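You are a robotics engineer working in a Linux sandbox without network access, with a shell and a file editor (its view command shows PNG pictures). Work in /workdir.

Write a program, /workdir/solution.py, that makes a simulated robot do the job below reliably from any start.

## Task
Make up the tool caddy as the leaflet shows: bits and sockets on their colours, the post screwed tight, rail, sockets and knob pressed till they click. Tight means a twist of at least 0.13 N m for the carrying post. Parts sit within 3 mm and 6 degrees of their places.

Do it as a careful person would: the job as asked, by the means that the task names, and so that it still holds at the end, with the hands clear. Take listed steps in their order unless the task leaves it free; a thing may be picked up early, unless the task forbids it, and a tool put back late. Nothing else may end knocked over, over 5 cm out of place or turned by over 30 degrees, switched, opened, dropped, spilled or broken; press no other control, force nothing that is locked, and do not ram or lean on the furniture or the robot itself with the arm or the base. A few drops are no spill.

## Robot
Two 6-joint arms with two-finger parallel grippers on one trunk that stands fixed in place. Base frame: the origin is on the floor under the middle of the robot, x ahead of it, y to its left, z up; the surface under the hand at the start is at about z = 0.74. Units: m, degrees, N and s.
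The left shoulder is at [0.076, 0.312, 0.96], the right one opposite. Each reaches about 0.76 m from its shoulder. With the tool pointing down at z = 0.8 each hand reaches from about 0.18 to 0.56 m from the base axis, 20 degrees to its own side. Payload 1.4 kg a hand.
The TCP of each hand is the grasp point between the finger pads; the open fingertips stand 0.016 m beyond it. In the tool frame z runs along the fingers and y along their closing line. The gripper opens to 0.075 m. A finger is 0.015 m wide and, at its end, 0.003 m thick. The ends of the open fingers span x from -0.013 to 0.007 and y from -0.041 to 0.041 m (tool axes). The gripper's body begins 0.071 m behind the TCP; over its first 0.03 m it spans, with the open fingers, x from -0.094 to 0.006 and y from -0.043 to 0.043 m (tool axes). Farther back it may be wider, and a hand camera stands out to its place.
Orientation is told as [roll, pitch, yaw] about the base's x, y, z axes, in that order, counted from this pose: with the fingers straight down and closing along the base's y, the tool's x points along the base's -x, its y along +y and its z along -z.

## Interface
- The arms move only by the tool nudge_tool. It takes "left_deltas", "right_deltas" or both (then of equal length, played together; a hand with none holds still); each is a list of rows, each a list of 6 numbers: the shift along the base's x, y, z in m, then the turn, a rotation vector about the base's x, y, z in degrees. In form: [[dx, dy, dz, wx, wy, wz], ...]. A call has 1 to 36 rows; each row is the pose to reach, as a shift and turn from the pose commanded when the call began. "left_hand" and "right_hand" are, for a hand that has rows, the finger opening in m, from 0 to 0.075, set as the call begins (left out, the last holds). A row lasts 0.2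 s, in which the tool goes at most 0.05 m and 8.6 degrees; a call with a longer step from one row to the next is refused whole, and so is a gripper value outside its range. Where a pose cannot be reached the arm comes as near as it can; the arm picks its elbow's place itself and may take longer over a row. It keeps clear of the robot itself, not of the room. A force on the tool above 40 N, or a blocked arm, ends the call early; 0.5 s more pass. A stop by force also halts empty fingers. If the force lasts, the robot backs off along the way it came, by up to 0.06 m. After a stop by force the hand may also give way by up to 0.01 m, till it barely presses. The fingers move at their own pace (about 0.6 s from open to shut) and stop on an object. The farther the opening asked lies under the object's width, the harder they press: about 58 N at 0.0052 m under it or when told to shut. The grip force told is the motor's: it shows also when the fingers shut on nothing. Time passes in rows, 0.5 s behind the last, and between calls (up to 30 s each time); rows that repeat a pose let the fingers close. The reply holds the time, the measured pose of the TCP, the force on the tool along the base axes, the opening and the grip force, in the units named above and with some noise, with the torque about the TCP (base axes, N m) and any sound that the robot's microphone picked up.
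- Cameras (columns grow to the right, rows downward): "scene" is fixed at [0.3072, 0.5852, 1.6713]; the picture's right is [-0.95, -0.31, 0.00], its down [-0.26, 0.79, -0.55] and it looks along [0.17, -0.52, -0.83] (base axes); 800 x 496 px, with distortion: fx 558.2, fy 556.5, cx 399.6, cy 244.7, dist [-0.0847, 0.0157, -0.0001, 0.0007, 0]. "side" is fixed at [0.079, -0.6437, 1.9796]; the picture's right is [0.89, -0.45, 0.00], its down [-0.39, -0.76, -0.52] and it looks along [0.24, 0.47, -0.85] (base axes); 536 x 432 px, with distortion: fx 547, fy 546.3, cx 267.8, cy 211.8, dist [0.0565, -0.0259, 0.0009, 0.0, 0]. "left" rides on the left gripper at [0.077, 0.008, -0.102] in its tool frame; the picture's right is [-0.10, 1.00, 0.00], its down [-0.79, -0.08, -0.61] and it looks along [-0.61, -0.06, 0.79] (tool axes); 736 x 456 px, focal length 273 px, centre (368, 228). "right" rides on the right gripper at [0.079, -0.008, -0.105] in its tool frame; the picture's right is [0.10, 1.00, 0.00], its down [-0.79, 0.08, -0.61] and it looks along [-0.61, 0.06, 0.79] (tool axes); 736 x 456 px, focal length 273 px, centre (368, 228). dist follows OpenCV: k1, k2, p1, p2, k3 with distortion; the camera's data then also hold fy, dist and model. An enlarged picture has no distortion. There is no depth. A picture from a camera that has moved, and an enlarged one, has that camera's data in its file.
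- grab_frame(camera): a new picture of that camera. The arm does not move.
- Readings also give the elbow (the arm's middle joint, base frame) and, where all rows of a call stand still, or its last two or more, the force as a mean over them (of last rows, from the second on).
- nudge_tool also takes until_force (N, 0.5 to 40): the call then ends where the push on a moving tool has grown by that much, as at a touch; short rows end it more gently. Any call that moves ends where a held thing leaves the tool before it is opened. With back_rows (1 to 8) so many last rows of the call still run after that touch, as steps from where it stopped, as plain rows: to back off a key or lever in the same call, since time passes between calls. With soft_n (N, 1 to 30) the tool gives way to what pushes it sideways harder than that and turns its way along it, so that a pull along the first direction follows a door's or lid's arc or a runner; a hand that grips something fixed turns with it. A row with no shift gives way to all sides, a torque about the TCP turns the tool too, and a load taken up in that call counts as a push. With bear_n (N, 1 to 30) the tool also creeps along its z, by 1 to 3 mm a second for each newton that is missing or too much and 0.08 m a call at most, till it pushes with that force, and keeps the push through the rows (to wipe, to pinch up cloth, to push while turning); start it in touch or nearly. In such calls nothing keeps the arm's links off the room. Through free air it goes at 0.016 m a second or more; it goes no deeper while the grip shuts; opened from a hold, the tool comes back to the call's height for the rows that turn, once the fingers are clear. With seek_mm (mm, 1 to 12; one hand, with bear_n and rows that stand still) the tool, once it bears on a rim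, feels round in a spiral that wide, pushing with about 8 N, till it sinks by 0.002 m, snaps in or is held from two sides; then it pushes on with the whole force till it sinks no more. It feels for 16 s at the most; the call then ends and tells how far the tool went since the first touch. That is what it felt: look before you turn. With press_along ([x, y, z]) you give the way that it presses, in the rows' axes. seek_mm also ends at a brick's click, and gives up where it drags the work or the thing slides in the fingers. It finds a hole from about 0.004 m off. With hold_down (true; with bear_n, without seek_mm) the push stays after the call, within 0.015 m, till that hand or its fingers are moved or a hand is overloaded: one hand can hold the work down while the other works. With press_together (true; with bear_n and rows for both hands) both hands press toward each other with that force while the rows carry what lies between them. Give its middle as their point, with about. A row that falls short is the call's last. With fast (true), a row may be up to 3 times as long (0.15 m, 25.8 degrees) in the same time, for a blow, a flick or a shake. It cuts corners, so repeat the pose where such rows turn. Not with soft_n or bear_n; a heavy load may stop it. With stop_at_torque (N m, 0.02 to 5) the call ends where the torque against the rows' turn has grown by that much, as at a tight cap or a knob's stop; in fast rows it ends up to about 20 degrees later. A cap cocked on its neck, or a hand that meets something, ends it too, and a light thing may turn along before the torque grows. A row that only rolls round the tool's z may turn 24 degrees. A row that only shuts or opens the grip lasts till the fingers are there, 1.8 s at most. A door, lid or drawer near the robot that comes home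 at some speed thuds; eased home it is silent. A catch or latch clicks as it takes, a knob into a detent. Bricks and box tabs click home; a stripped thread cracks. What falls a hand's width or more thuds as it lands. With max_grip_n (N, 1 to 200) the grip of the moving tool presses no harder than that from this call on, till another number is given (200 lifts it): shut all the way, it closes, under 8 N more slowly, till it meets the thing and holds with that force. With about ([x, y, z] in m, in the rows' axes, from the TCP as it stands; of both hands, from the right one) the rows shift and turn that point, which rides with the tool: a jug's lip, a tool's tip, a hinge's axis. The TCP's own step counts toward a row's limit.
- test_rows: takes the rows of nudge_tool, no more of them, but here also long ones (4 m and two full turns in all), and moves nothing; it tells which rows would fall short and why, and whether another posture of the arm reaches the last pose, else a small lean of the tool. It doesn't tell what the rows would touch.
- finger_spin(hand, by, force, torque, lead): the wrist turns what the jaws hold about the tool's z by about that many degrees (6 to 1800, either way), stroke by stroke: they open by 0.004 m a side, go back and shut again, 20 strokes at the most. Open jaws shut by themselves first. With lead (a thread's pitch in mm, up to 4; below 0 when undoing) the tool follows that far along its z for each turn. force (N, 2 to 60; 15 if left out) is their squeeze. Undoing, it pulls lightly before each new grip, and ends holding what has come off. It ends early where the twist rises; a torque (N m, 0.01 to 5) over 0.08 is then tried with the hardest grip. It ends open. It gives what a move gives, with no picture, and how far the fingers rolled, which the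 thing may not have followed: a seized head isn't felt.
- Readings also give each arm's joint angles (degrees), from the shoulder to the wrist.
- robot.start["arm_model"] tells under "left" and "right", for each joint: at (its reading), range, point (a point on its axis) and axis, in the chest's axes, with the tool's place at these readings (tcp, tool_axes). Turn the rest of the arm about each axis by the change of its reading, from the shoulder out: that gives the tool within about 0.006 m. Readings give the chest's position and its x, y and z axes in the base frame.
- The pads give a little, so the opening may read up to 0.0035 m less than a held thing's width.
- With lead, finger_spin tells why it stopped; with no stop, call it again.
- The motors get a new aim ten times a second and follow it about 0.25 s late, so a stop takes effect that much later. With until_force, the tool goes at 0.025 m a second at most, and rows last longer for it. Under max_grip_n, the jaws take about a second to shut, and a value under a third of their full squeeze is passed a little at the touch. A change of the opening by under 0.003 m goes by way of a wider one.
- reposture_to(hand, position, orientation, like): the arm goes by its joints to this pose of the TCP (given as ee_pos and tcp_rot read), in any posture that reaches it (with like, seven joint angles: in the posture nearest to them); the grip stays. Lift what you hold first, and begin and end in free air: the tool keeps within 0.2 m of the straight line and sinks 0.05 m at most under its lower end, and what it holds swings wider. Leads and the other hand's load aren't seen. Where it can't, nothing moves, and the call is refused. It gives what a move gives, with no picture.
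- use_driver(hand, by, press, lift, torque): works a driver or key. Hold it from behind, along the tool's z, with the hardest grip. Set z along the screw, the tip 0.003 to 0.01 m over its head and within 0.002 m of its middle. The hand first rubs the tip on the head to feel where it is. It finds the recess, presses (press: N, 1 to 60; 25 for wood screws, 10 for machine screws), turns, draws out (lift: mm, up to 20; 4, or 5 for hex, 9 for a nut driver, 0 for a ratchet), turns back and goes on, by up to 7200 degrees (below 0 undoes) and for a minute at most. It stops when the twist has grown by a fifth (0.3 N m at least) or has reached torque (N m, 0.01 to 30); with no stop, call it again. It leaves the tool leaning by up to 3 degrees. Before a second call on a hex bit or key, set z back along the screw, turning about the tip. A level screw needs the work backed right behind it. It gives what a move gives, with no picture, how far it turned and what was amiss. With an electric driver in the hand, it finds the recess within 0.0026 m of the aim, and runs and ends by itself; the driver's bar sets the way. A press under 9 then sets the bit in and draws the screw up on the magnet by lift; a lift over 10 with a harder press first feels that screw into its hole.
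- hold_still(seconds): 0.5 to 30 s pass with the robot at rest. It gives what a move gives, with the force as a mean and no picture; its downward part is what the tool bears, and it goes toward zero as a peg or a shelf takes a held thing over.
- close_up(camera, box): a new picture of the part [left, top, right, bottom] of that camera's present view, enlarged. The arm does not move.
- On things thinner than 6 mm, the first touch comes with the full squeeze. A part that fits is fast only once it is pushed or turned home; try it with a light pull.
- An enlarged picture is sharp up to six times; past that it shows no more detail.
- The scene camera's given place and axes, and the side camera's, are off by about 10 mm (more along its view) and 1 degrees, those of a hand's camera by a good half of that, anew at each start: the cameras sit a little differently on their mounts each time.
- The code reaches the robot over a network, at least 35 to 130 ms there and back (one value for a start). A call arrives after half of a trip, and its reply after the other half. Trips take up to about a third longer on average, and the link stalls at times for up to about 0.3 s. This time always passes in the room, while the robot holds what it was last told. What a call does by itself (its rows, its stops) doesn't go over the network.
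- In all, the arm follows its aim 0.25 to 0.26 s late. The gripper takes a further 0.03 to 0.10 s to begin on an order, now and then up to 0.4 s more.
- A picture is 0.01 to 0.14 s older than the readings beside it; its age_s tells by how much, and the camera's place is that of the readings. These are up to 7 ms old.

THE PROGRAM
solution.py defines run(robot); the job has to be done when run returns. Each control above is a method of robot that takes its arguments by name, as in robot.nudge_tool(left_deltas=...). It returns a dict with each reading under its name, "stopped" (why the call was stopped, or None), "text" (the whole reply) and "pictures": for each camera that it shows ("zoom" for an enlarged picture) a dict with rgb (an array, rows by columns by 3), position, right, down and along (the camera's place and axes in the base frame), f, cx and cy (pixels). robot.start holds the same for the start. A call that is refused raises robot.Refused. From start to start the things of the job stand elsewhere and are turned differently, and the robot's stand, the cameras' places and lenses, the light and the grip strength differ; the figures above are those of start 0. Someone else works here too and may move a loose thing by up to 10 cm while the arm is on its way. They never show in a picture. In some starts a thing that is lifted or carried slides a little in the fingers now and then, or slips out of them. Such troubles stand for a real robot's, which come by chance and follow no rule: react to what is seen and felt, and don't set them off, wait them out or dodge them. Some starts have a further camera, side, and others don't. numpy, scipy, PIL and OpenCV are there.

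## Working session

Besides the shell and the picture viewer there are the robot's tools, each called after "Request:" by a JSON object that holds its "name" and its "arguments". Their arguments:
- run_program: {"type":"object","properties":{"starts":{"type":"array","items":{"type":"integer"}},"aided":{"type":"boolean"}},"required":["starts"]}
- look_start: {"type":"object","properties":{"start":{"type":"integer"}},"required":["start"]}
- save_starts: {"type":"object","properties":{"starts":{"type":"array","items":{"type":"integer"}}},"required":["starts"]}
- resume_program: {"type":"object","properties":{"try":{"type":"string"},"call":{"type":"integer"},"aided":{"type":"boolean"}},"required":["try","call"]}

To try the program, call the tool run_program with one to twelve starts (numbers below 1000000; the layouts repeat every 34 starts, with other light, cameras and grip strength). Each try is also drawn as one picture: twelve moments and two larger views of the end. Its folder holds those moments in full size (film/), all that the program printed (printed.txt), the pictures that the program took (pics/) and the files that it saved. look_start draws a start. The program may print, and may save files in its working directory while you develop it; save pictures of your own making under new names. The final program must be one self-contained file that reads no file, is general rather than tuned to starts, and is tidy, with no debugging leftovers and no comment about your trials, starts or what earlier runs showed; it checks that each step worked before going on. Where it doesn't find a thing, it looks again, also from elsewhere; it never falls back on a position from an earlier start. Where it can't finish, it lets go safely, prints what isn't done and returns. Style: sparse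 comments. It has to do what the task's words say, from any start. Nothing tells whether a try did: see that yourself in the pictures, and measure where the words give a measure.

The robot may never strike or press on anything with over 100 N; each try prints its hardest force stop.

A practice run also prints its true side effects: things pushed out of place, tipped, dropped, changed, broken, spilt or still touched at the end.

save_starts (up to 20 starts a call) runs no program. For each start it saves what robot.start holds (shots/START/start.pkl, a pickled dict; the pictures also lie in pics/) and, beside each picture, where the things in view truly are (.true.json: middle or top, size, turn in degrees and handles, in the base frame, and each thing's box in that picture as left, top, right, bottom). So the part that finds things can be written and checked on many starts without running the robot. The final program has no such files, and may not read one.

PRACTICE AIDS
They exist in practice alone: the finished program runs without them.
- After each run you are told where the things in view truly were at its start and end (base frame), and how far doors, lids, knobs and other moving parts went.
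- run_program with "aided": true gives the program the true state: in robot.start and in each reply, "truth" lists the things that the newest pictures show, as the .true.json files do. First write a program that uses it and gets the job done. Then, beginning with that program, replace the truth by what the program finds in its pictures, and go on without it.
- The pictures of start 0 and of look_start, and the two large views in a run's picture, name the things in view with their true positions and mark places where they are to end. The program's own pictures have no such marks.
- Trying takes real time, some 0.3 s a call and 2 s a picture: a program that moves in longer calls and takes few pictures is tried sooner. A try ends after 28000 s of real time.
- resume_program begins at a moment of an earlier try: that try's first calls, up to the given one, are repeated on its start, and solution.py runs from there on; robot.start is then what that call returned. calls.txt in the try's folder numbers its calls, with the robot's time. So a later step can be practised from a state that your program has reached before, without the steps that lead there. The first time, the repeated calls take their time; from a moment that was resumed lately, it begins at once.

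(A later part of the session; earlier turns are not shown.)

View /workdir/o.png

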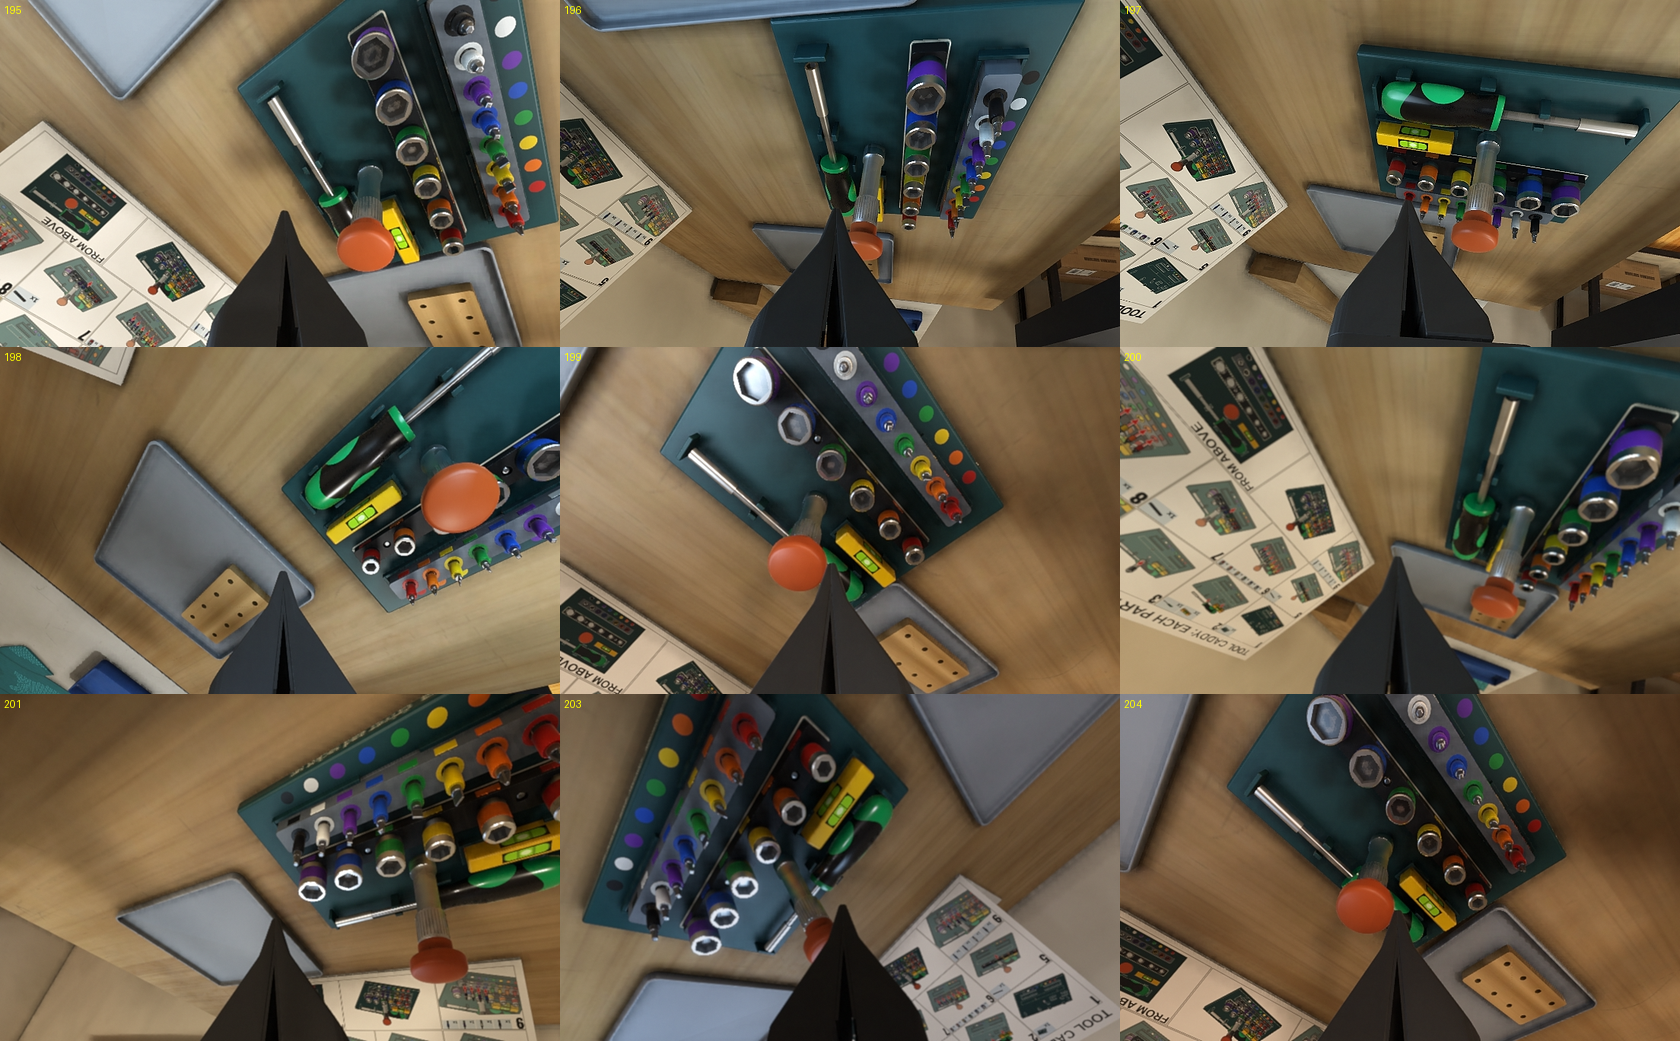

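```bash
cd /workdir; python3 - <<'EOF'
import glob, os
from PIL import Image, ImageDraw
def fs(s): return sorted(glob.glob(f'runs/054_start{s}/pics/*.png'), key=lambda f:int(os.path.basename(f).split('_')[0]))
a=fs(198)[-4:]
b=[f for f in fs(202) if 500<int(os.path.basename(f).split('_')[0])<680]
print(len(b))
L=a+b
M=Image.new('RGB',(8*240,149*((len(L)+7)//8)))
for i,f in enumerate(L):
    im=Image.open(f).convert('RGB').resize((240,149),Image.LANCZOS)
    ImageDraw.Draw(im).text((4,4),os.path.basename(f).split('_')[0],fill='yellow'); M.paste(im,((i%8)*240,(i//8)*149))
M.save('o.png')
EOF
cat src/arm.py
```

```text
51
import numpy as np
from kin import *
from debug import *

STIFFNESS = np.array([75, 75, 75, 13, 13, 13])
# The stages in which the speed changes, row by row; a stretched arm needs more of them so as not to swing.
BRISK, GENTLE = (0.6, 0.4), (0.17, 0.36, 0.33, 0.14)
# The corners of the hand's camera and body that come nearest to the robot's stand.
BULK = np.array([(x, side * y, z) for x, y, z in ((102, 24, -95), (102, 24, -128), (6, 44, -68), (-94, 44, -68), (0, 44, -250), (-85, 44, -250))
                 for side in (-1, 1)]) / 1000
# An arm's errors: joint offsets, twist of the camera's mount, joint sag under load, twist of the trunk.
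SAG = np.r_[np.zeros(12), np.radians([0, 0.04, 0.01, 0.5, 1.2, 0]), np.zeros(6)]


def load_torques(hand, q):
    """Roughly what gravity asks of each joint."""
    (shoulder, elbow, knuckle, wrist), axes, tool = links(hand, q)
    masses = [(1.4, (shoulder + elbow) / 2), (1.0, (elbow + knuckle) / 2), (0.45, knuckle), (0.4, wrist),
              (0.7, wrist + 0.06 * tool[..., :3, 2])]
    torques = np.zeros(np.shape(q))
    for joint, at, axis, first in ((1, shoulder, axes[0][..., 1], 0), (2, elbow, axes[0][..., 1], 1),
                                   (3, knuckle, axes[0][..., 1], 2), (4, wrist, axes[3][..., 0], 4)):
        lever = sum(m * (place - at) for m, place in masses[first:])
        torques[..., joint] = 9.81 * (lever[..., 0] * axis[..., 1] - lever[..., 1] * axis[..., 0])
    return torques


def camera_pose(picture):
    axes = np.array([picture['right'], picture['down'], picture['along']]).T
    return frame(Rot.from_matrix(axes).as_matrix(), picture['position'])


class Trouble(Exception):
    """A step did not go as planned."""


class Arm:
    """One arm, moved in true coordinates through a model of its errors."""

    def __init__(self, robot, hand):
        self.robot, self.hand = robot, hand
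        self.errors, self.clicks, self.grasp = SAG.copy(), 0, None
        self.bound_for, self.shunned, self.stretch = None, [], STRETCHED
        # Where the fingers are seen to meet, along their closing line.
        self.tip, self.tips_seen = np.eye(4), [0.0]
        self.note(robot.start)
        self.order = self.q
        picture = robot.start['pictures'][hand]
        self.mount = inv(forward(hand, self.q)) @ camera_pose(picture)
        self.lens, self.gains = (picture['f'], np.array([picture['cx'], picture['cy']])), np.ones(3)

    def true(self, q, errors=None):
        e = self.errors if errors is None else errors
        return twist(e[18:]) @ forward(self.hand, q + e[:6] + e[12:18] * load_torques(self.hand, q)) @ self.tip

    def camera(self, q, errors=None):
        e = self.errors if errors is None else errors
        return self.true(q, e) @ inv(self.tip) @ self.mount @ twist(e[6:12])

    def joints(self, pose, stretch=0):
        e = self.errors
        bent = solve(self.hand, inv(twist(e[18:])) @ pose @ inv(self.tip), np.maximum(stretch, self.stretch))[0] - e[:6]
        q = bent - e[12:18] * load_torques(self.hand, bent)
        return bent - e[12:18] * load_torques(self.hand, q)

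    def room(self, poses):
        """How far the joints stay from their limits at these poses, and the hand from the robot's stand."""
        poses = inv(twist(self.errors[18:])) @ poses
        q, room = solve(self.hand, poses, self.stretch)
        q = q - self.errors[:6]
        x, y, z = np.moveaxis(put(poses, BULK), -1, 0)
        gap = np.minimum(np.hypot(np.maximum(x - 0.16, 0), np.maximum(z - 0.85, 0)),
                         np.hypot(np.hypot(x - 0.06, y - ARM_Y[self.hand]), np.maximum(z - 1, 0)) - 0.07)
        return np.min([room, q[..., 2] - BEND - self.stretch, np.minimum(q - Q_LO, Q_HI - q).min(-1), 10 * (gap.min(-1) - 0.018)], 0)

    def column(self, pose, z):
        """Joint angles from a pose up to a height, with the elbow eased on the way."""
        rises = np.linspace(0, max(z - pose[2, 3], 0), 7)
        return self.joints(frame(None, rises[:, None] * (0, 0, 1)) @ pose, np.interp(rises, (0, 0.04), (0, EASY)))

    def motor(self, poses):
        """The frames of the wrist's motor, which does not roll with the hand."""
        return poses @ frame(DOWN @ rot(2, -self.joints(poses)[..., 5]), -TOOL)

    @property
    def pose(self):
        return self.true(self.q)

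    def note(self, reply):
        self.q, self.reply = read_joints(reply, self.hand), reply
        self.opening, self.torque = reply[self.hand + '_opening'], reply[self.hand + '_wrist_torque'][2]
        heard = ' '.join(line for line in reply['text'].split('\n') if line.startswith('heard'))
        self.clicks += heard.count('snap') + heard.count('click') - heard.count('pop')

    def play(self, path, opening=None, may_stop=False, **options):
        """Send rows that take the command through these joint angles; tells why they stopped, if they did."""
        start, poses = forward(self.hand, self.order), forward(self.hand, path)
        rows = np.c_[poses[:, :3, 3] - start[:3, 3], np.degrees(turn_of(poses[:, :3, :3] @ start[:3, :3].T))]
        if opening is not None:
            options[self.hand + '_hand'] = float(np.clip(opening, 0, 0.075))
        try:
            self.note(self.robot.nudge_tool(**{self.hand + '_deltas': rows.round(7).tolist()}, **options))
        except self.robot.Refused as refusal:
            raise Trouble(str(refusal))
        self.order, stopped = path[-1], self.reply['stopped']
        dropped = 'left the tool' in (stopped or '')
        if stopped or 'out of reach' in self.reply['text']:
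            log('stop', (stopped or 'out of reach')[:90])  #dbg
            if stopped and not (may_stop or dropped) and path[:, 2].min() + 0.05 < self.q[2] < BEND + EASY:
                self.stretch = max(self.stretch, self.q[2] - BEND + 0.03)
                log('stretch', self.stretch)  #dbg
            self.relax()
        if self.grasp and (dropped or self.opening < self.grasp.opening - 0.005):
            self.grasp.lost(self.pose)
            self.grasp = None
            raise Trouble('it slipped out of the fingers')
        if stopped and not may_stop:
            raise Trouble(stopped)
        return stopped

    def relax(self):
        """Set the command to where the arm is; after a stop it is otherwise unknown."""
        self.order, reply = self.q, self.reply
        try:
            self.note(self.robot.reposture_to(hand=self.hand, position=list(reply[self.hand + '_ee_pos']),
                                              orientation=list(reply[self.hand + '_tcp_rot']), like=list(reply[self.hand + '_joint angles'])))
        except self.robot.Refused as refusal:
            print(refusal)
        log('relax', sh(inv(self.true(self.order)) @ self.pose), self.reply['stopped'])  #dbg

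    def follow(self, corners, speed=1.0, opening=None, rest=0, **options):
        """Take the command through these joint angles, easing in and out."""
        corners = np.vstack([self.order, corners])
        dense = np.concatenate([np.linspace(a, b, 12, endpoint=False) for a, b in zip(corners, corners[1:])] + [corners[-1:]])
        poses = forward(self.hand, dense)
        shift = np.linalg.norm(np.diff(poses[:, :3, 3], axis=0), axis=1)
        swing = np.linalg.norm(turn_of(poses[1:, :3, :3] @ np.swapaxes(poses[:-1, :3, :3], 1, 2)), axis=1)
        cost = np.r_[0, np.cumsum(np.maximum(shift / 0.04, swing / np.radians(7)) / speed + 1e-9)]
        easing = GENTLE if speed > 0.5 and shift.sum() > 0.035 and corners[:, 2].min() < 1.3 else BRISK
        steps = np.convolve(np.ones(int(np.ceil(cost[-1]))), easing if cost[-1] > 0.3 else 1)
        at = np.cumsum(steps) / steps.sum() * cost[-1]
        path = np.array([np.interp(at, cost, column) for column in dense.T]).T
        path = np.vstack([path] + [path[-1]] * max(rest, speed > 1))
        for part in np.array_split(path, int(max(np.ceil(len(path) / 36), np.ceil(swing.sum() / 2.7)))):
            stopped = self.play(part, opening, **options, **({'fast': True} if speed > 1 else {}))
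            if stopped:
                return stopped

    def line(self, goal, speed=1.0, opening=None, **options):
        return self.follow(self.joints(between(self.true(self.order), goal, 6)), speed, opening, **options)

    def rise(self, height, speed=0.6):
        self.line(raised(self.true(self.order), height), speed)

    def grip(self, opening):
        self.play(self.order[None], opening, may_stop=True)

    def wait(self, seconds):
        self.play(np.tile(self.order, (int(seconds / 0.2), 1)))

    def miss(self, goal):
        return np.r_[goal[:3, 3] - self.pose[:3, 3], turn_of(goal[:3, :3] @ self.pose[:3, :3].T)]

    def expect(self, q):
        if np.linalg.norm(self.miss(self.true(q))[:3]) > 0.035:
            log('short', self.miss(self.true(q)))  #dbg
            self.relax()
            raise Trouble('the arm does not get there')

    def settle(self, goal, speed=0.3, near=0.0006, tries=7):
        """Move the command on till, in spite of friction, the readings agree with a pose; gives how far off it stays."""
        target = self.joints(goal)
        for k in range(tries):
            gain = 0.8 if k else 1
            order = self.order + gain * (target - self.q)
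            if gain * np.linalg.norm(self.miss(goal) * (1, 1, 0.6, 0.04, 0.04, 0.06)) < near * (0.6 + k / 5):
                break
            if k and np.linalg.norm((self.true(order) - goal)[:3, 3]) > 0.017:
                break
            self.follow([order], speed)
            if 'leant' in self.reply['text']:
                raise Trouble('the arm touches something')
        log('   settle', k, (self.miss(goal)[:3] * 1e3).round(1), 'lead', ((self.true(self.order) - self.pose)[:3, 3] * 1e3).round(1))  #dbg
        return np.linalg.norm(self.miss(goal)[:3])

    def push(self, poses, forces, lead, speed=0.15, **options):
        """Go through poses with the command ahead by lead, and wind up the soft joints to push with each force."""
        return self.follow(self.joints(poses) + lead + forces @ jacobian(self.hand, self.q)[:3] / STIFFNESS, speed, **options)
```

View /workdir/o.png

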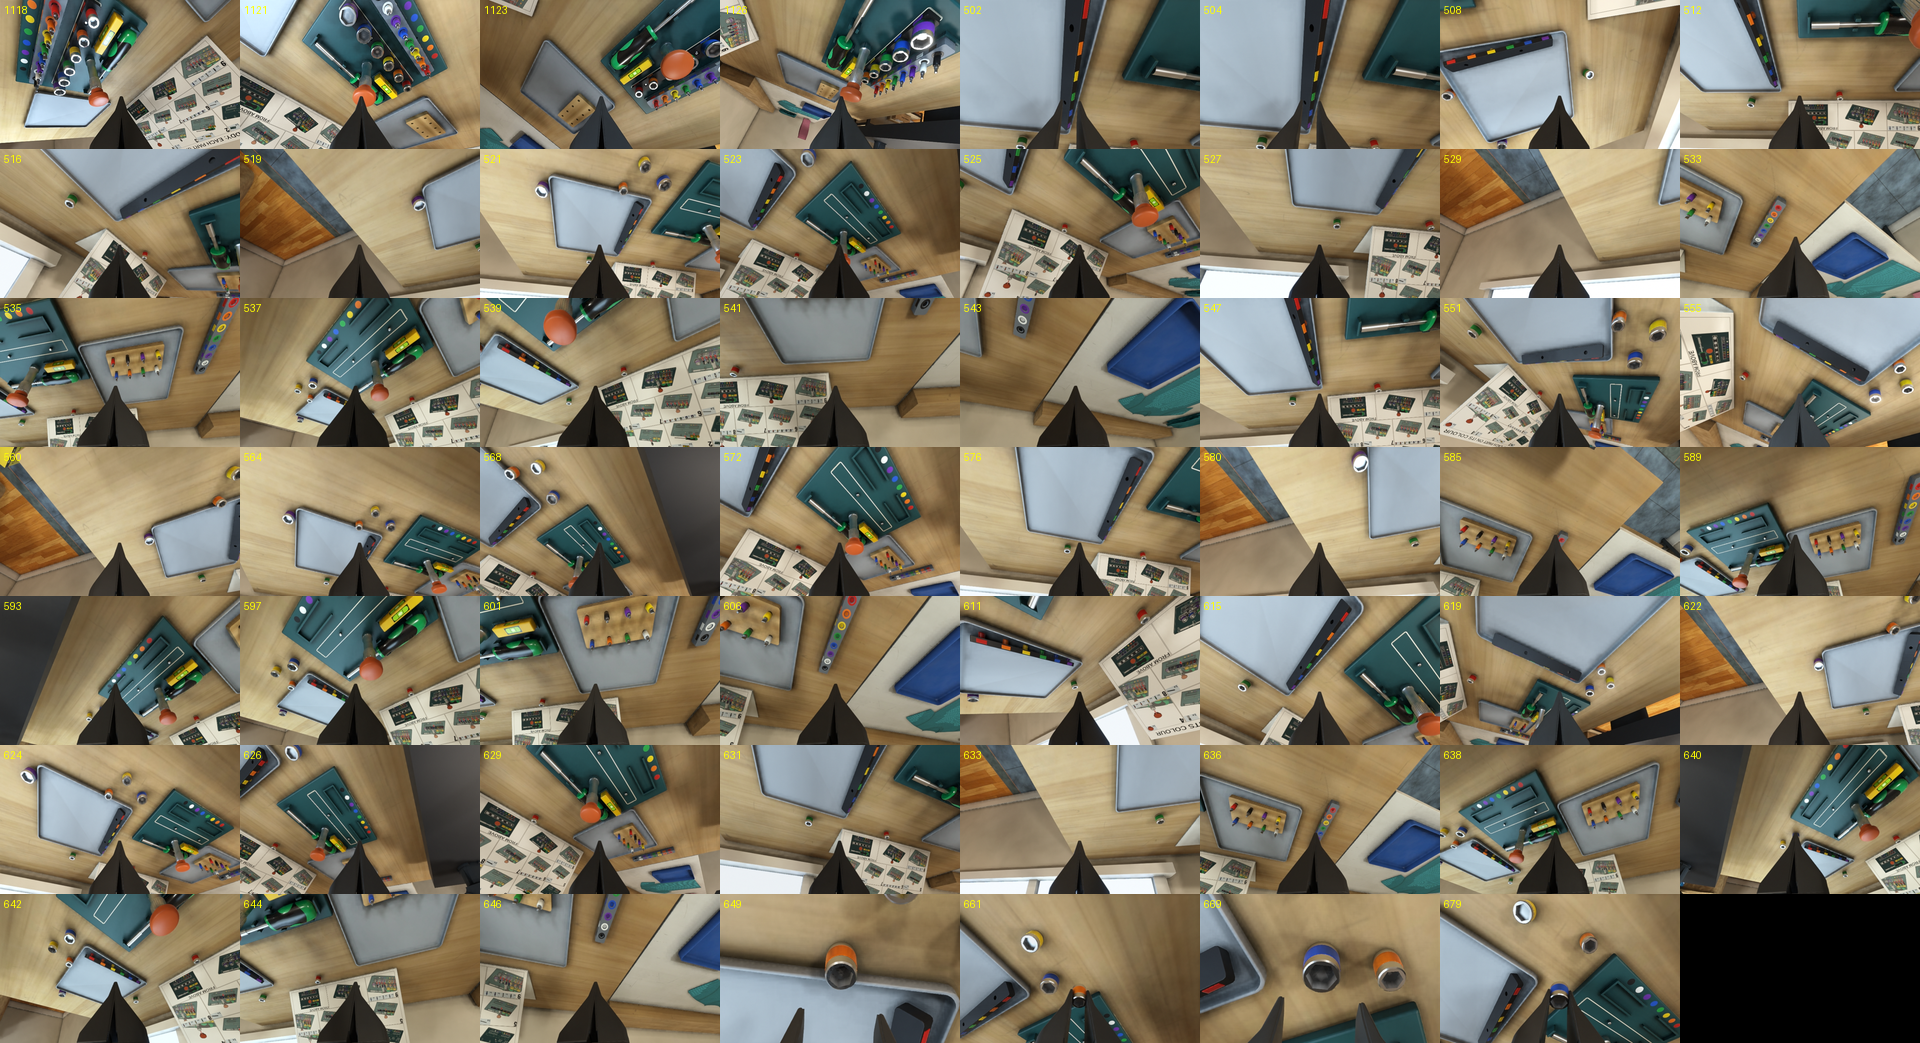

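```bash
cd /workdir; grep -n reposture runs/054_start202/calls.txt; python3 - <<'EOF'
import glob, os
from PIL import Image, ImageDraw
num=lambda f:int(os.path.basename(f).split('_')[0])
F=sorted(glob.glob(f'runs/054_start202/pics/*.png'), key=num)
rep=[int(l.split()[0]) for l in open('runs/054_start202/calls.txt') if 'reposture' in l]
L=[]
for r in rep:
    b=[f for f in F if num(f)<r][-2:]+[f for f in F if num(f)>r][:2]
    if b[0] not in L: L+=b
M=Image.new('RGB',(4*440,273*((len(L)+3)//4)))
for i,f in enumerate(L):
    im=Image.open(f).convert('RGB').resize((440,273),Image.LANCZOS)
    ImageDraw.Draw(im).text((4,4),str(num(f)),fill='yellow'); M.paste(im,((i%4)*440,(i//4)*273))
M.save('o.png')
EOF
```

```text
177:177 247.2 s reposture_to
358:358 560.1 s reposture_to
398:398 621.2 s reposture_to
418:418 643.6 s reposture_to
1016:1016 1422.2 s reposture_to
1017:1017 1423.0 s reposture_to
1132:1132 1564.6 s reposture_to
1197:1197 1644.4 s reposture_to
```

View /workdir/o.png

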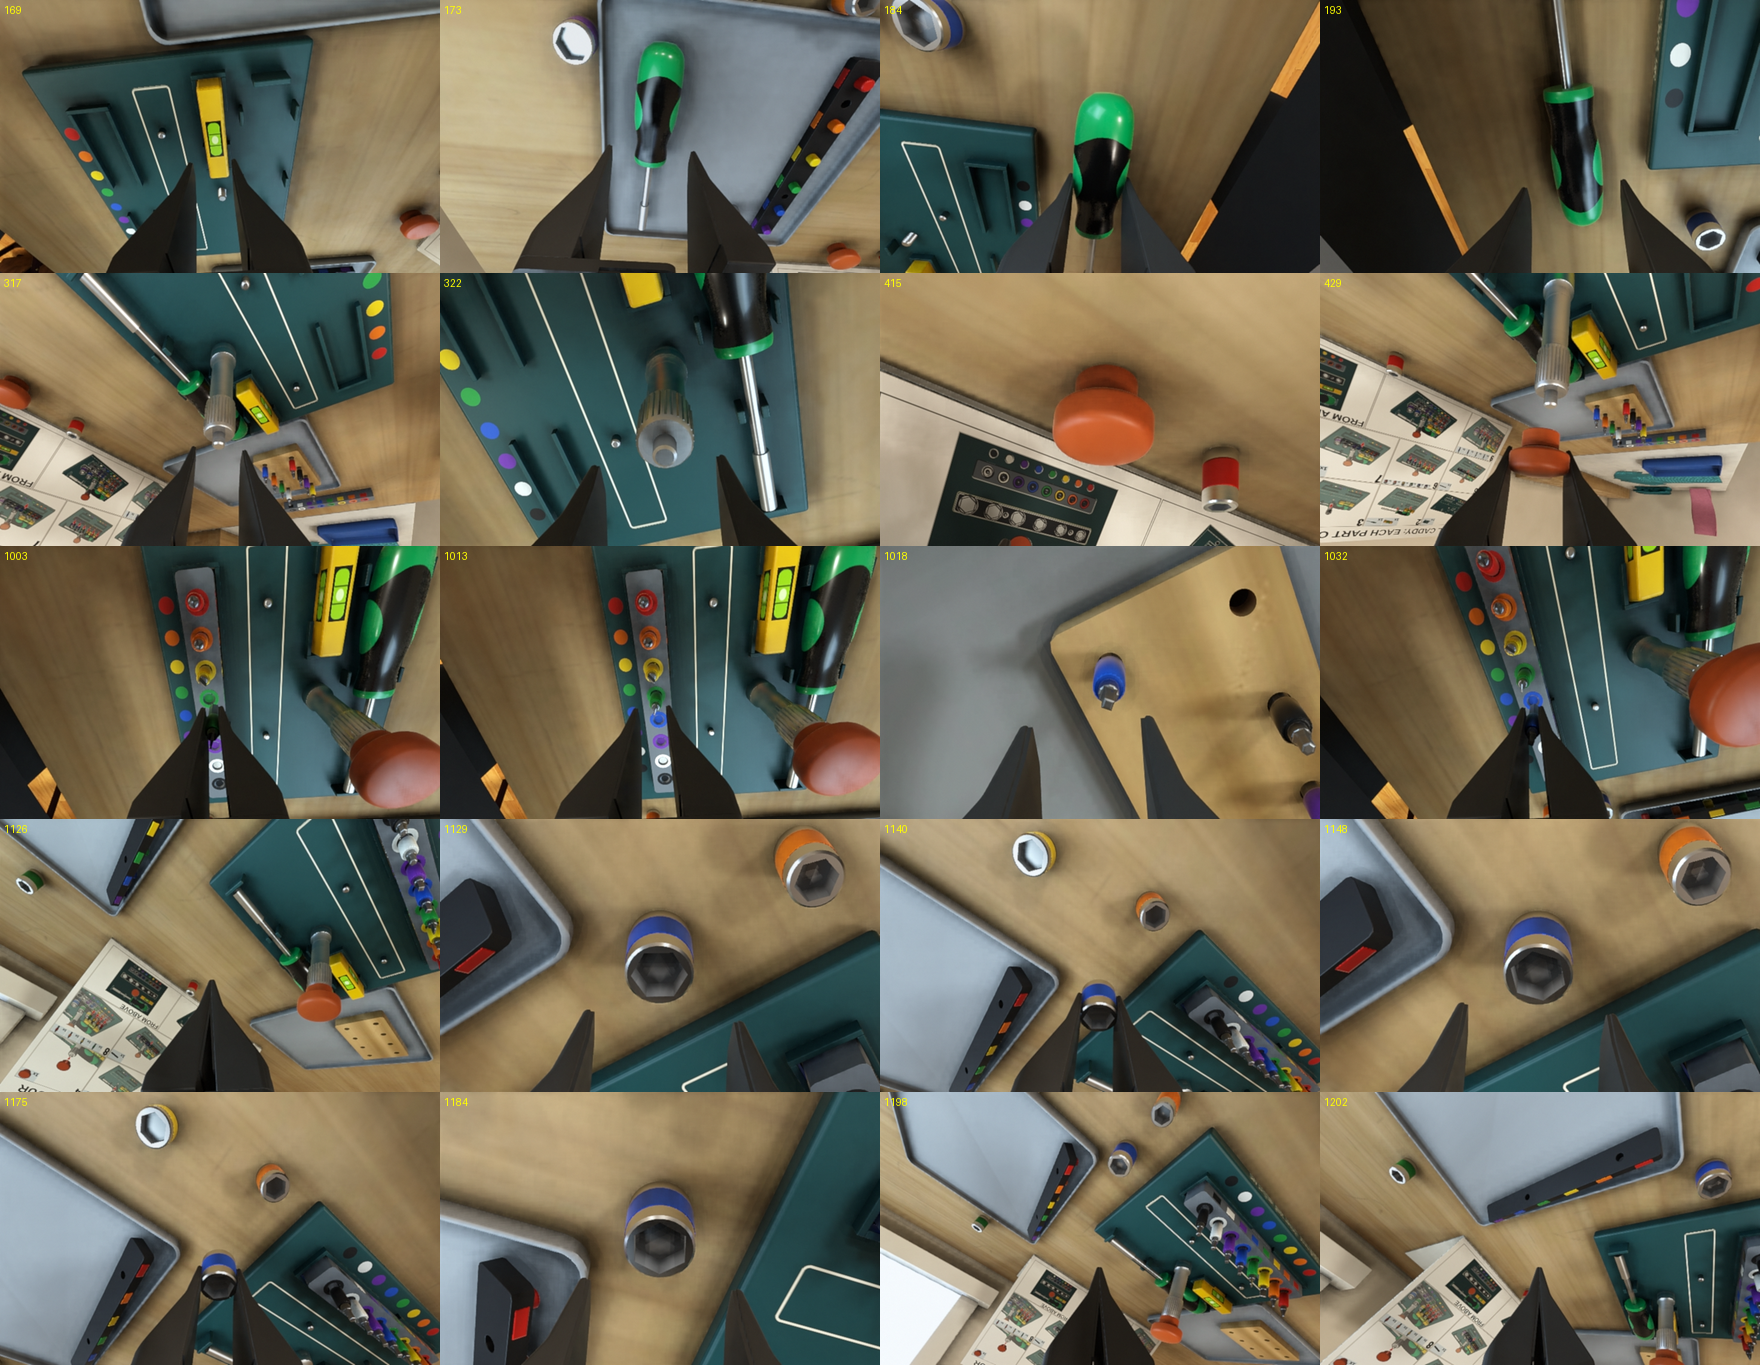

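```bash
cd /workdir; python3 - <<'EOF'
import glob, os
from PIL import Image, ImageDraw
num=lambda f:int(os.path.basename(f).split('_')[0])
F=sorted(glob.glob(f'runs/054_start202/pics/*.png'), key=num)
N=[num(f) for f in F]
print([n for n in N if 429<=n<=510], [n for n in N if n>1120])
L=[f for f in F if 429<num(f)<=504][:6]+[f for f in F if num(f) in (502,504)]
idx=[i for i in range(len(F)-1) if N[i]>1200 and N[i+1]-N[i]>7]
for i in idx: L+=[F[i],F[i+1]]
L=list(dict.fromkeys(L))[:24]
M=Image.new('RGB',(4*440,273*((len(L)+3)//4)))
for i,f in enumerate(L):
    im=Image.open(f).convert('RGB').resize((440,273),Image.LANCZOS)
    ImageDraw.Draw(im).text((4,4),str(num(f)),fill='yellow'); M.paste(im,((i%4)*440,(i//4)*273))
M.save('o.png')
EOF
cat src/world.py
```

```text
[429, 447, 451, 467, 472, 475, 477, 479, 481, 483, 485, 488, 490, 492, 494, 496, 498, 502, 504, 508] [1121, 1123, 1126, 1129, 1140, 1148, 1158, 1166, 1175, 1184, 1198, 1202, 1205, 1207, 1209, 1211, 1213, 1215, 1218, 1220, 1222, 1224, 1226, 1228, 1232, 1244, 1251, 1264, 1268, 1272, 1276, 1280, 1284, 1288, 1292, 1297, 1301, 1305, 1309, 1313, 1318, 1321, 1323, 1327, 1331, 1335, 1338, 1340, 1342, 1344, 1346, 1348, 1351, 1353, 1355, 1357, 1359, 1361, 1365, 1369, 1374, 1377, 1379, 1381, 1383, 1385, 1387, 1390, 1392, 1394, 1396, 1398, 1400, 1404, 1408, 1412, 1416, 1420, 1424, 1428, 1432, 1436, 1441, 1445, 1449, 1453, 1458, 1462, 1467, 1471, 1475, 1478, 1480, 1482, 1484, 1486, 1488, 1491, 1493, 1495, 1497, 1499, 1501, 1505, 1509, 1513, 1516, 1519, 1521, 1523, 1525, 1527, 1530, 1532, 1534, 1536, 1538, 1540, 1544, 1548, 1552, 1556, 1560, 1564, 1568, 1572, 1576, 1581, 1585, 1589, 1593, 1597, 1601, 1605, 1609, 1611, 1614, 1617, 1621, 1623, 1626]
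import copy
import cv2
import numpy as np
from scipy.optimize import linear_sum_assignment
from kin import *
from vision import *
from calib import *
from debug import *

AREA = np.array([[0.1, -0.8], [1.0, 0.8]])
HOLES = np.array([(x, y, 0) for x in (-54, -18, 18, 54) for y in (-22.5, 22.5)]) * MM
POST_FLANK = [(z, 9) for z in (24, 32, 40, 48, 56)] + [(z, 11.3) for z in (66, 75, 84)]


class Thing:
    """Turns tells how many ways round it looks the same about its z; 0 for a turned body."""

    def __init__(self, name, solids, keys=(), turns=1, grips=()):
        self.name, self.shape, self.keys, self.turns = name, Shape(solids), [NAMES.index(k) for k in keys], turns
        self.brim = BRIMS.get(name, self.shape.hi[2] / MM) - 3
        self.pose, self.grips, self.held, self.fitted = None, grips, False, False

    def at(self, pose):
        twin = copy.copy(self)
        twin.pose = pose
        return twin

    @property
    def middle(self):
        return put(self.pose, self.shape.middle)

    @property
    def upright(self):
        return self.pose[2, 2] > 0.94

    @property
    def toppled(self):
        """How far a bar has rolled over about its length, to the quarter turn."""
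        roll = np.arctan2(*self.pose[2, 1:3]) if self.turns and self.pose is not None else 0
        return np.round(0.57 * roll) * np.pi / 2

    def rests(self, fallen):
        """The ways it can lie on a level floor."""
        fallen = fallen and self.name != 'driver'
        tilts = [0] + ([np.pi / 2, np.pi] if fallen else []) + ([-np.pi / 2] if fallen and self.turns else [])
        tilts += [np.radians(55), np.radians(125)] if fallen and self.name == 'knob' else []
        tilts += [np.radians(134), np.radians(-134)] if fallen and self.name == 'rail' else []
        return [self.tilted(tilt) for tilt in tilts]

    def tilted(self, tilt):
        R = rot(0, tilt)
        yaws = np.arange(0, 360 / max(self.turns, 1), 3 if self.turns else 12) if self.turns or 0 < tilt < 3 else [0]
        return frame(rot(2, np.radians(yaws)) @ R, (0, 0, -(self.shape.ends @ R[2]).min()))

    def tipping(self):
        """The ways to let go of a toppled bar so that it falls a quarter turn back."""
        _, width, height = np.ptp(self.shape.solids[0] @ rot(0, self.toppled).T, axis=0)
        back = min(np.arctan2(width, height) + 0.35, 1.06)
        return [raised(self.tilted(side * (abs(self.toppled) - back)), 0.008 * (back > 0.8)) for side in (1, -1)]


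class Part(Thing):
    """Its seat is given on the base. It stands depth mm over the seat when it misses, and rest mm, give or take play, when it is in.
    Bias allows for the give of the fingers, along the hand's heading."""

    def __init__(self, name, solids, keys, turns, grips, seat, depth, snaps=False, carrier=None, rest=0, play=3, bias=0):
        super().__init__(name, solids, keys, turns, grips)
        self.seat, self.depth, self.rest = frame(None, np.add(seat, (0, 0, DECK)) * MM), depth, rest
        self.snaps, self.carrier, self.bias, self.play = snaps, carrier, bias, 1.5 if snaps else play
        self.fast = self.handled = False
        self.last, self.origin, self.searches, self.refuted = None, None, 0, []

    @property
    def done(self):
        return self.fast if self.name == 'post' else self.fitted

    def lose(self, pose):
        self.pose, self.last, self.searches, self.fitted, self.held = None, pose, 0, False, False


def in_range(points):
    x, y = points[..., 0], points[..., 1]
    return (x > 0.19) & (abs(y) < 0.72) & (np.hypot(x - 0.06, abs(y) - 0.3) < 0.8)


def cells(step):
    return np.stack(np.meshgrid(*(np.arange(a, b, step) for a, b in AREA.T), indexing='ij'), -1)


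def mosaic(views, z, step):
    """The table as seen from straight above."""
    xy = cells(step)
    points, total, weight = np.dstack([xy, np.full(xy.shape[:2], z)]), 0, 1e-9
    for view in views:
        uv = view.project(points)
        w = (view.sees(uv) * ((view.eye[2] - z) / ((points - view.eye) ** 2).sum(-1)) ** 4)[..., None]
        total, weight = total + w * view.sample(uv), weight + w
    return total / weight


def oblong(tone, step, half, band, yaws, sides=4, zone=1):
    """Where the tone best steps down across all the sides of an oblong: merit, x, y, yaw."""
    n = int((np.hypot(*half) + 1.5 * band) / step)
    u = np.stack(np.meshgrid(*[np.arange(-n, n + 1) * step] * 2, indexing='ij'), -1)
    best = (-1,)
    for yaw in np.radians(yaws):
        local, merit = u @ rot(2, yaw)[:2, :2], zone
        for axis, sign in ((0, -1), (1, -1), (1, 1), (0, 1))[:sides]:
            out = sign * local[..., axis] - half[axis]
            kernel = -np.sign(out) * (abs(out) < band) * (abs(local[..., 1 - axis]) < half[1 - axis])
            contrast = cv2.filter2D(tone.astype(np.float32), -1, (2 * kernel / abs(kernel).sum()).astype(np.float32))
            merit = merit * np.tanh(np.maximum(contrast, 0.01)) ** (1 / sides)
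        at = np.unravel_index(merit.argmax(), merit.shape)
        best = max(best, (merit.max(), *(AREA[0] + step * np.array(at)), yaw))
    return best


def agreed(points, colour, views, most):
    """Those of the points, some way apart, at which most views show the paint."""
    hits, seen = np.zeros((2, len(points)))
    for view in views if len(points) else ():
        uv = view.project(points)[None]
        hits += view.sees(uv)[0] * likeness(view.sample(uv), colour)[0]
        seen += view.sees(uv)[0]
    kept = []
    for point in points[np.argsort(-hits / (seen + 1.5))]:
        if len(kept) < most and all(np.linalg.norm(point - other) > 0.008 for other in kept):
            kept.append(point)
    return kept


class World:
    def __init__(self):
        self.base = Thing('base', base_solids(), ('yellow', 'green'), grips=BASE_GRIPS)
        self.block, self.leaflet = Thing('block', block_solids(), turns=2), Thing('leaflet', leaflet_solids())
        self.trays = [Thing('tray', tray_solids(), grips=across([-125.7], 0, [23], 4.6, 90)) for _ in range(2)]
        spots = ('yellow', 'orange', 'green')
        self.level = Part('level', level_solids(), ('amber', 'lime'), 2, across((0, -12, 12, -24, 24, -31, 31), 0, (20, 25, 31), 16), (LEVEL_X, POST_Y, 0), 7)
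        self.driver = Part('driver', driver_solids(), ('mint',), 1, DRIVER_GRIPS, (0, DRIVER_Y, 0), 12)
        self.post = Part('post', post_solids(), (), 0, around([80], 22.6), (0, POST_Y, 0), 11, rest=4.5)
        self.knob = Part('knob', knob_solids(), ('brick',), 0, around((23, 31), 38), (0, POST_Y, 90), 10, True, self.post)
        self.rail = Part('rail', rail_solids(), spots, 1, RAIL_GRIPS, (0, RAIL_Y, 0), 8, True)
        self.holder = Part('holder', holder_solids(), spots, 1, HOLDER_GRIPS, (0, HOLDER_Y, 0), 7)
        self.sockets = [Part(c + ' socket', socket_solids(c), (c,), 0, around((21, 27, 32), 2 * SOCKET_R[c]), (x, RAIL_Y, 10), 9, True, self.rail, bias=-0.7)
                        for c, x in SOCKET_X.items()]
        self.bits = [Part(c + ' bit', bit_solids(c), (c,), 0, around([36], 9.3), (x, HOLDER_Y, 4), 16, False, self.holder, play=5.5, bias=0.4)
                     for c, x in BIT_X.items()]
        self.parts = [self.level, self.driver, self.post, self.knob, self.rail, *self.sockets, self.holder, *self.bits]
        self.things = [self.base, self.block, self.leaflet, *self.trays, *self.parts]
        self.table = None

    def known(self, *without):
        return [t for t in self.things if t.pose is not None and not t.held and t not in without]

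    def bodies(self, *without):
        return [(t.shape, t.pose) for t in self.known(self.leaflet, *without)]

    def move_base(self, pose):
        for part in self.parts:
            if part.fitted:
                part.pose = pose @ inv(self.base.pose) @ part.pose
        self.base.pose = pose

    def floor(self, points):
        """The height of what a loose thing would lie on there."""
        z = np.full(len(points), TABLE)
        for thing, top in zip((*self.trays, self.block, self.base, self.rail, self.holder), (4, 4, 17, DECK, DECK + 10, DECK + 20)):
            if thing.pose is not None and (thing.fitted or thing not in self.parts):
                z[(abs(put(inv(thing.pose), points)[:, :2]) < thing.shape.hi[:2]).all(1)] = TABLE + top * MM
        return z

    def best_views(self, thing, pose, views, most=4):
        ranked, others = [], self.bodies(thing)
        points = put(pose, thing.shape.middle + 0.4 * (thing.shape.corners() - thing.shape.middle))
        for view in views:
            uv = view.project(points)
            seen, reach = view.sees(uv), np.linalg.norm(points - view.eye, axis=1)
            if seen.any():
                seen &= view.cast(others, view.rays(uv))[0] > reach
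                ranked.append((seen.mean() ** 2 * view.f ** 0.5 / reach.mean(), view))
        return [view for merit, view in sorted(ranked, key=lambda r: -r[0])[:most] if merit > 0]

    def examine(self, thing, pose, views, doubt=4.0, tilt=1.0, lean=0.0):
        """Fit a thing near a pose; gives how sure the fit is, and the pose."""
        views = self.best_views(thing, pose, views)
        standing = pose[2, 2] > 0.94
        spread = [doubt, doubt, 1.5 * tilt] if standing else [doubt] * 3
        if thing.turns:
            spread += [0.8 * doubt if abs(up) > 0.5 else tilt for up in pose[2, :3]]
        else:
            spread += [0.3 * tilt + lean if standing else 2 * doubt] * 2 + [0]
        found = fit(views, thing.shape, pose, spread, self.bodies(thing), count=140 if thing.turns else 70)
        paint = 0.7 if thing is self.post else colour_score(views, thing.shape, found.pose[None])[0] if views else 0
        return found.support ** 2 * paint ** 0.5, found.pose

    def fit_base(self, view, about=None):
        """The base in one view. Its edges and dots fit in wrong places too, so a weak fit is tried against rivals."""
        base = self.base

        def attempt(pose, doubt):
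            others = [(t.shape, pose @ inv(base.pose) @ t.pose if t.fitted else t.pose) for t in self.known(base, self.leaflet)]
            return fit([view], base.shape, pose, [doubt, doubt, 1.2, 0.3, 0.3, doubt / 3], others, about, 200)

        def worth(found):
            moved = np.linalg.norm((found.pose - base.pose)[:2, 3]) > 0.012
            return found.support - 5 / (found.count + 1) + 0.5 * colour_score([view], base.shape, found.pose[None])[0] - 0.06 * moved

        found = attempt(base.pose, 3)
        if found.support < 0.85:
            log('   base first %.2f' % found.support)  #dbg
            merit, guess = guess_base(view, base, [0])
            rivals = [base.pose @ flat(x * MM, y * MM, 0, 0) for x in (-22, -11, -4, 4, 11, 22) for y in (-10, -3, 3, 10)] + [guess] * int(merit > 0.3)
            found = max([found] + [attempt(pose, 4) for pose in rivals], key=worth)
        return found

    def fit_held(self, view, part, hold):
        """A part in the fingers, where it may have slid down or swung round."""
        pad, others = frame(None, (0, 0, 0.008)), self.bodies()

        def attempt(shift, drop, swing, spread):
            pose = raised(view.tool @ pad @ frame(rot(1, np.radians(swing)), (shift * MM, 0, 0)) @ inv(hold @ pad), -drop * MM)
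            return fit([view], part.shape, pose, np.multiply(spread, [1] * 5 + [bool(part.turns)]), others, (hold @ pad)[:3, 3])

        def worth(found):
            moved = small(inv(view.tool @ pad) @ found.pose @ hold @ pad)
            strain = 7 * np.linalg.norm(moved[:3]) + (0.08 if part.turns else 0.3) * np.linalg.norm(moved[3:])
            return found.support - 10 / (found.count + 1) + 0.3 * colour_score([view], part.shape, found.pose[None])[0] - strain

        found = attempt(0, 0, 0, [1.5, 0.6, 1.2, 0.4, 1.5, 0.5])
        if found.support < 0.82:
            log('   held first %.2f' % found.support)  #dbg
            swings = (0, -10, 10, -22, 22, -36, 36, -52, 52) if part.turns else (0, -8, 8, -20, 20)
            starts = [(0, drop, swing) for drop in (0, 7, 14, 21) for swing in swings] + [(x, z, 0) for x in (-3, 0, 3) for z in (-3, 0, 3)]
            found = max([found] + [attempt(*start, [2, 0.6, 2, 0.4, 3, 0.5]) for start in starts], key=worth)
        if part.name == 'black bit':
            # Between dark fingers its width tells little about how far ahead it is.
            ahead, moved = np.cross(view.tool[:3, 1], (0, 0, 1)), put(found.pose - view.tool @ inv(hold), part.shape.middle)
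            found.pose = frame(None, -0.75 * (moved @ ahead) * ahead) @ found.pose
        return found

    def guesses(self, thing, views, fallen):
        """Poses that would put one of the thing's paints on a patch of that paint."""
        points, _, colours = thing.shape.patches()
        poses = [np.zeros((0, 4, 4))]
        for rest in thing.rests(fallen):
            for key in thing.keys:
                own = points[colours == key]
                anchors = [(x * MM, 0, 0.02) for x in (-92, -78, -60, -3)] if thing is self.driver else [own.mean(0)]
                spots = put(rest, np.array(anchors)).swapaxes(0, 1)
                height = spots[0, 0, 2]
                found = [np.zeros((0, 3))]
                for view in views:
                    uv = view.spots(key)
                    found.append(view.ground(uv, self.floor(view.ground(uv, TABLE + 0.01 + height)) + height))
                found = np.concatenate(found)
                found = found[in_range(found)]
                for shape, pose in self.bodies(thing, self.base, *self.trays):
                    found = found[shape.distance(put(inv(pose), found)) > 0.002]
                found = agreed(found, key, views, 8 if len(rest) > 1 else 60)
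                poses += [frame(None, place - spot) @ rest for place in found for spot in spots]
        return np.concatenate(poses)

    def post_guesses(self, fallen):
        poses, last = [], self.post.last
        for rest in self.post.rests(fallen and last is not None)[:2]:
            xy = cells(0.003 if len(rest) == 1 else 0.006).reshape(-1, 2)
            xy = xy[in_range(xy)]
            if len(rest) > 1:
                xy = xy[np.linalg.norm(xy - last[:2, 3], axis=1) < 0.18]
            places = np.c_[xy, self.floor(np.c_[xy, xy[:, 0] * 0 + TABLE])]
            poses.append((frame(None, places)[:, None] @ rest).reshape(-1, 4, 4))
        return np.concatenate(poses)

    def find(self, thing, views, fallen=False, was=None):
        """Look for a thing all over the table; gives how sure the best find is, and its pose."""
        if thing is self.post:
            poses = self.post_guesses(fallen)
            merit = edge_score(views, POST_FLANK, poses)
        else:
            poses = self.guesses(thing, views, fallen)
            merit = colour_score(views, thing.shape, poses) if len(poses) else np.zeros(0)
        marks = put(poses, np.array([thing.shape.middle, thing.shape.middle + [0, 0, 0.02]] + [[0.02, 0, 0]] * (thing.turns > 0)))
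        top, seat = merit.max(initial=0), self.base.pose @ thing.seat
        likely = [was, thing.origin] + [raised(seat, k * thing.depth * MM) for k in (0, 0.5, 1) if self.lost_at_seat(thing)]
        tries = [(pose, 1) for pose in likely if pose is not None]
        least, novelty = len(tries) + 5 + 5 * fallen + 3 * (thing is self.driver), 1.0 * (merit > max(0.4 * top, 0.05))
        while len(tries) < least + 12 and novelty.any():
            k = (merit * novelty).argmax()
            tries.append((poses[k], (merit[k] / top) ** 0.3))
            gaps = np.linalg.norm(marks - marks[k], axis=-1)
            novelty[(gaps[:, 0] < 0.02) & (abs(poses[:, 2, 2] - poses[k, 2, 2]) < 0.1)] *= 0.85 if fallen else 1
            novelty[gaps.max(1) < (0.012 if thing.shape.radius > 0.035 else 0.007)] = 0
        best = (0, None)
        for n, (pose, weight) in enumerate(tries):
            if n >= least and best[0] > 0.4:
                break
            sure, pose = self.examine(thing, pose, views)
            sure *= weight * 0.7 ** sum(np.linalg.norm(put(pose - other, thing.shape.middle)) < 0.012 for other in thing.refuted[1:])
            sure *= 1 if pose[2, 2] > 0.94 else 0.7 if pose[2, 2] < -0.94 else 0.8
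            if thing.last is not None:
                sure *= np.interp(np.linalg.norm((pose - thing.last)[:2, 3]), (0.13, 0.3), (1, 0.5))
            if sure > best[0] and not self.overlaps(thing, pose):
                best = sure, pose
        return best

    def lost_at_seat(self, part):
        return part.last is not None and bool(np.linalg.norm((part.last - self.base.pose @ part.seat)[:2, 3]) < 0.04)

    def overlaps(self, thing, pose):
        points = put(pose, thing.shape.patches()[0])
        return any((shape.distance(put(inv(at), points)) < -0.0025).mean() > 0.1 for shape, at in self.bodies(thing, *self.mates(thing)))

    def mates(self, part):
        """The things that a part may stand in."""
        return [part.carrier] * self.lost_at_seat(part) + [self.block] * (part in self.bits)

    def map_table(self, views):
        """The bare wood, the trays, the bit block and the leaflet."""
        step = 0.004
        picture = mosaic(views, TABLE + 0.008, step)
        warmth = 5 * (picture[..., 0] - picture[..., 2]) / (picture.sum(-1) + 1)
        places = np.dstack([cells(step), np.full(warmth.shape, TABLE)]).reshape(-1, 3)
        self.table = warmth > 0.3
        for thing in (*self.trays, self.block):
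            thing.pose = None

        def cold():
            taken = (self.floor(places).reshape(warmth.shape) > TABLE) | (picture.sum(-1) < 5)
            return -np.where(taken, np.median(warmth[self.table]), warmth)

        def within(middle, half):
            return (abs(cells(step) - middle) < half).all(-1)

        for tray in self.trays:
            merit, x, y, yaw = oblong(cold(), step, (0.128, 0.118), 0.014, range(-16, 17, 4), 4, within((0.55, 0), (0.22, 0.5)))
            log('tray %.2f' % merit)  #dbg
            if merit > 0.15:
                tray.pose = fit(views, tray.shape, flat(x, y, TABLE, yaw), [4, 4, 0, 0, 0, 1.5], count=60).pose
        merit, x, y, yaw = oblong(cold(), step, (0.03, 0.22), 0.035, range(-20, 21, 4), 3, within((0.8, 0), (0.22, 0.36)))
        log('leaflet %.2f' % merit)  #dbg
        self.leaflet.pose = flat(x, y, TABLE, yaw) @ frame(None, (-0.03, 0, 0)) if merit > 0.12 else None
        in_tray = abs(self.floor(places) - TABLE - 0.004).reshape(warmth.shape) < MM
        merit, x, y, yaw = oblong(warmth * in_tray, step, (0.07, 0.037), 0.01, range(0, 180, 6))
        log('block %.2f' % merit)  #dbg
        if merit > 0.2:
            self.block.pose = self.examine(self.block, flat(x, y, TABLE + 0.004, yaw), views, tilt=0.1)[1]

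    def find_bits(self, bits, views):
        """Tell which bit stands in which hole of the block."""
        poses = flat(*self.block.pose[:2, 3], TABLE + 0.004, yaw_of(self.block.pose)) @ frame(None, HOLES)
        views = self.best_views(self.block, self.block.pose, views, 6)
        merit = np.array([colour_score(views, bit.shape, poses) for bit in bits])
        log('bits', merit.max(1).round(2), np.sort(merit, 1)[:, -2].round(2))  #dbg
        for i, k in zip(*linear_sum_assignment(-np.log(merit + 0.05))):
            if merit[i, k] > 0.1 and all(np.linalg.norm((poses[k] - other)[:3, 3]) > 0.008 for other in bits[i].refuted[1:]):
                bits[i].pose = poses[k]

    def take_stock(self, views):
        """Find all that is loose; a thing that these views miss is left where it was last seen."""
        loose = [part for part in (self.holder, self.rail, self.driver, self.level, self.knob, *self.sockets, self.post, *self.bits)
                 if not part.fitted and not part.held]
        before = [part.pose for part in loose]
        for part in loose:
            part.pose = None
        self.map_table(views)
        bits = [bit for bit in self.bits if not bit.handled]
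        if bits and self.block.pose is not None:
            self.find_bits(bits, views)
        for part, was in zip(loose, before):
            if part.pose is None:
                sure, pose = self.find(part, views, part.handled or part.searches > 0, was)
                moved = sure > 0.2 and was is not None and np.linalg.norm((pose - was)[:3, 3]) > 0.012
                part.pose = pose if sure > (0.42 if moved else 0.2) else was
                log('found', part.name, '%.2f' % sure, '' if pose is None else pose[:3, 2:].T.round(3).ravel())  #dbg
            part.searches += part.pose is None
            part.fitted = part.handled and self.at_seat(part, part.pose)
        if self.leaflet.pose is not None:
            points = np.concatenate([put(inv(self.leaflet.pose) @ thing.pose, thing.shape.corners()) for thing in self.known(self.leaflet)])
            overlap = points[abs(points[:, 1]) < 0.24, 0].max(initial=-1) + 0.02
            self.leaflet.pose = self.leaflet.pose @ frame(None, (np.clip(overlap, 0, 0.08), 0, 0))

    def at_seat(self, part, pose):
        if pose is None:
            return False
        off = inv(self.base.pose @ part.seat) @ pose
        turned = abs(wrap(yaw_of(off) * part.turns)) / max(part.turns, 1)
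        slack = 1.5 * (part in self.bits or part is self.driver)
        return np.hypot(*off[:2, 3]) / MM < 4 + slack and -7 < off[2, 3] / MM < 3 + slack + part.rest and off[2, 2] > np.cos(0.1) and turned < 0.1
```

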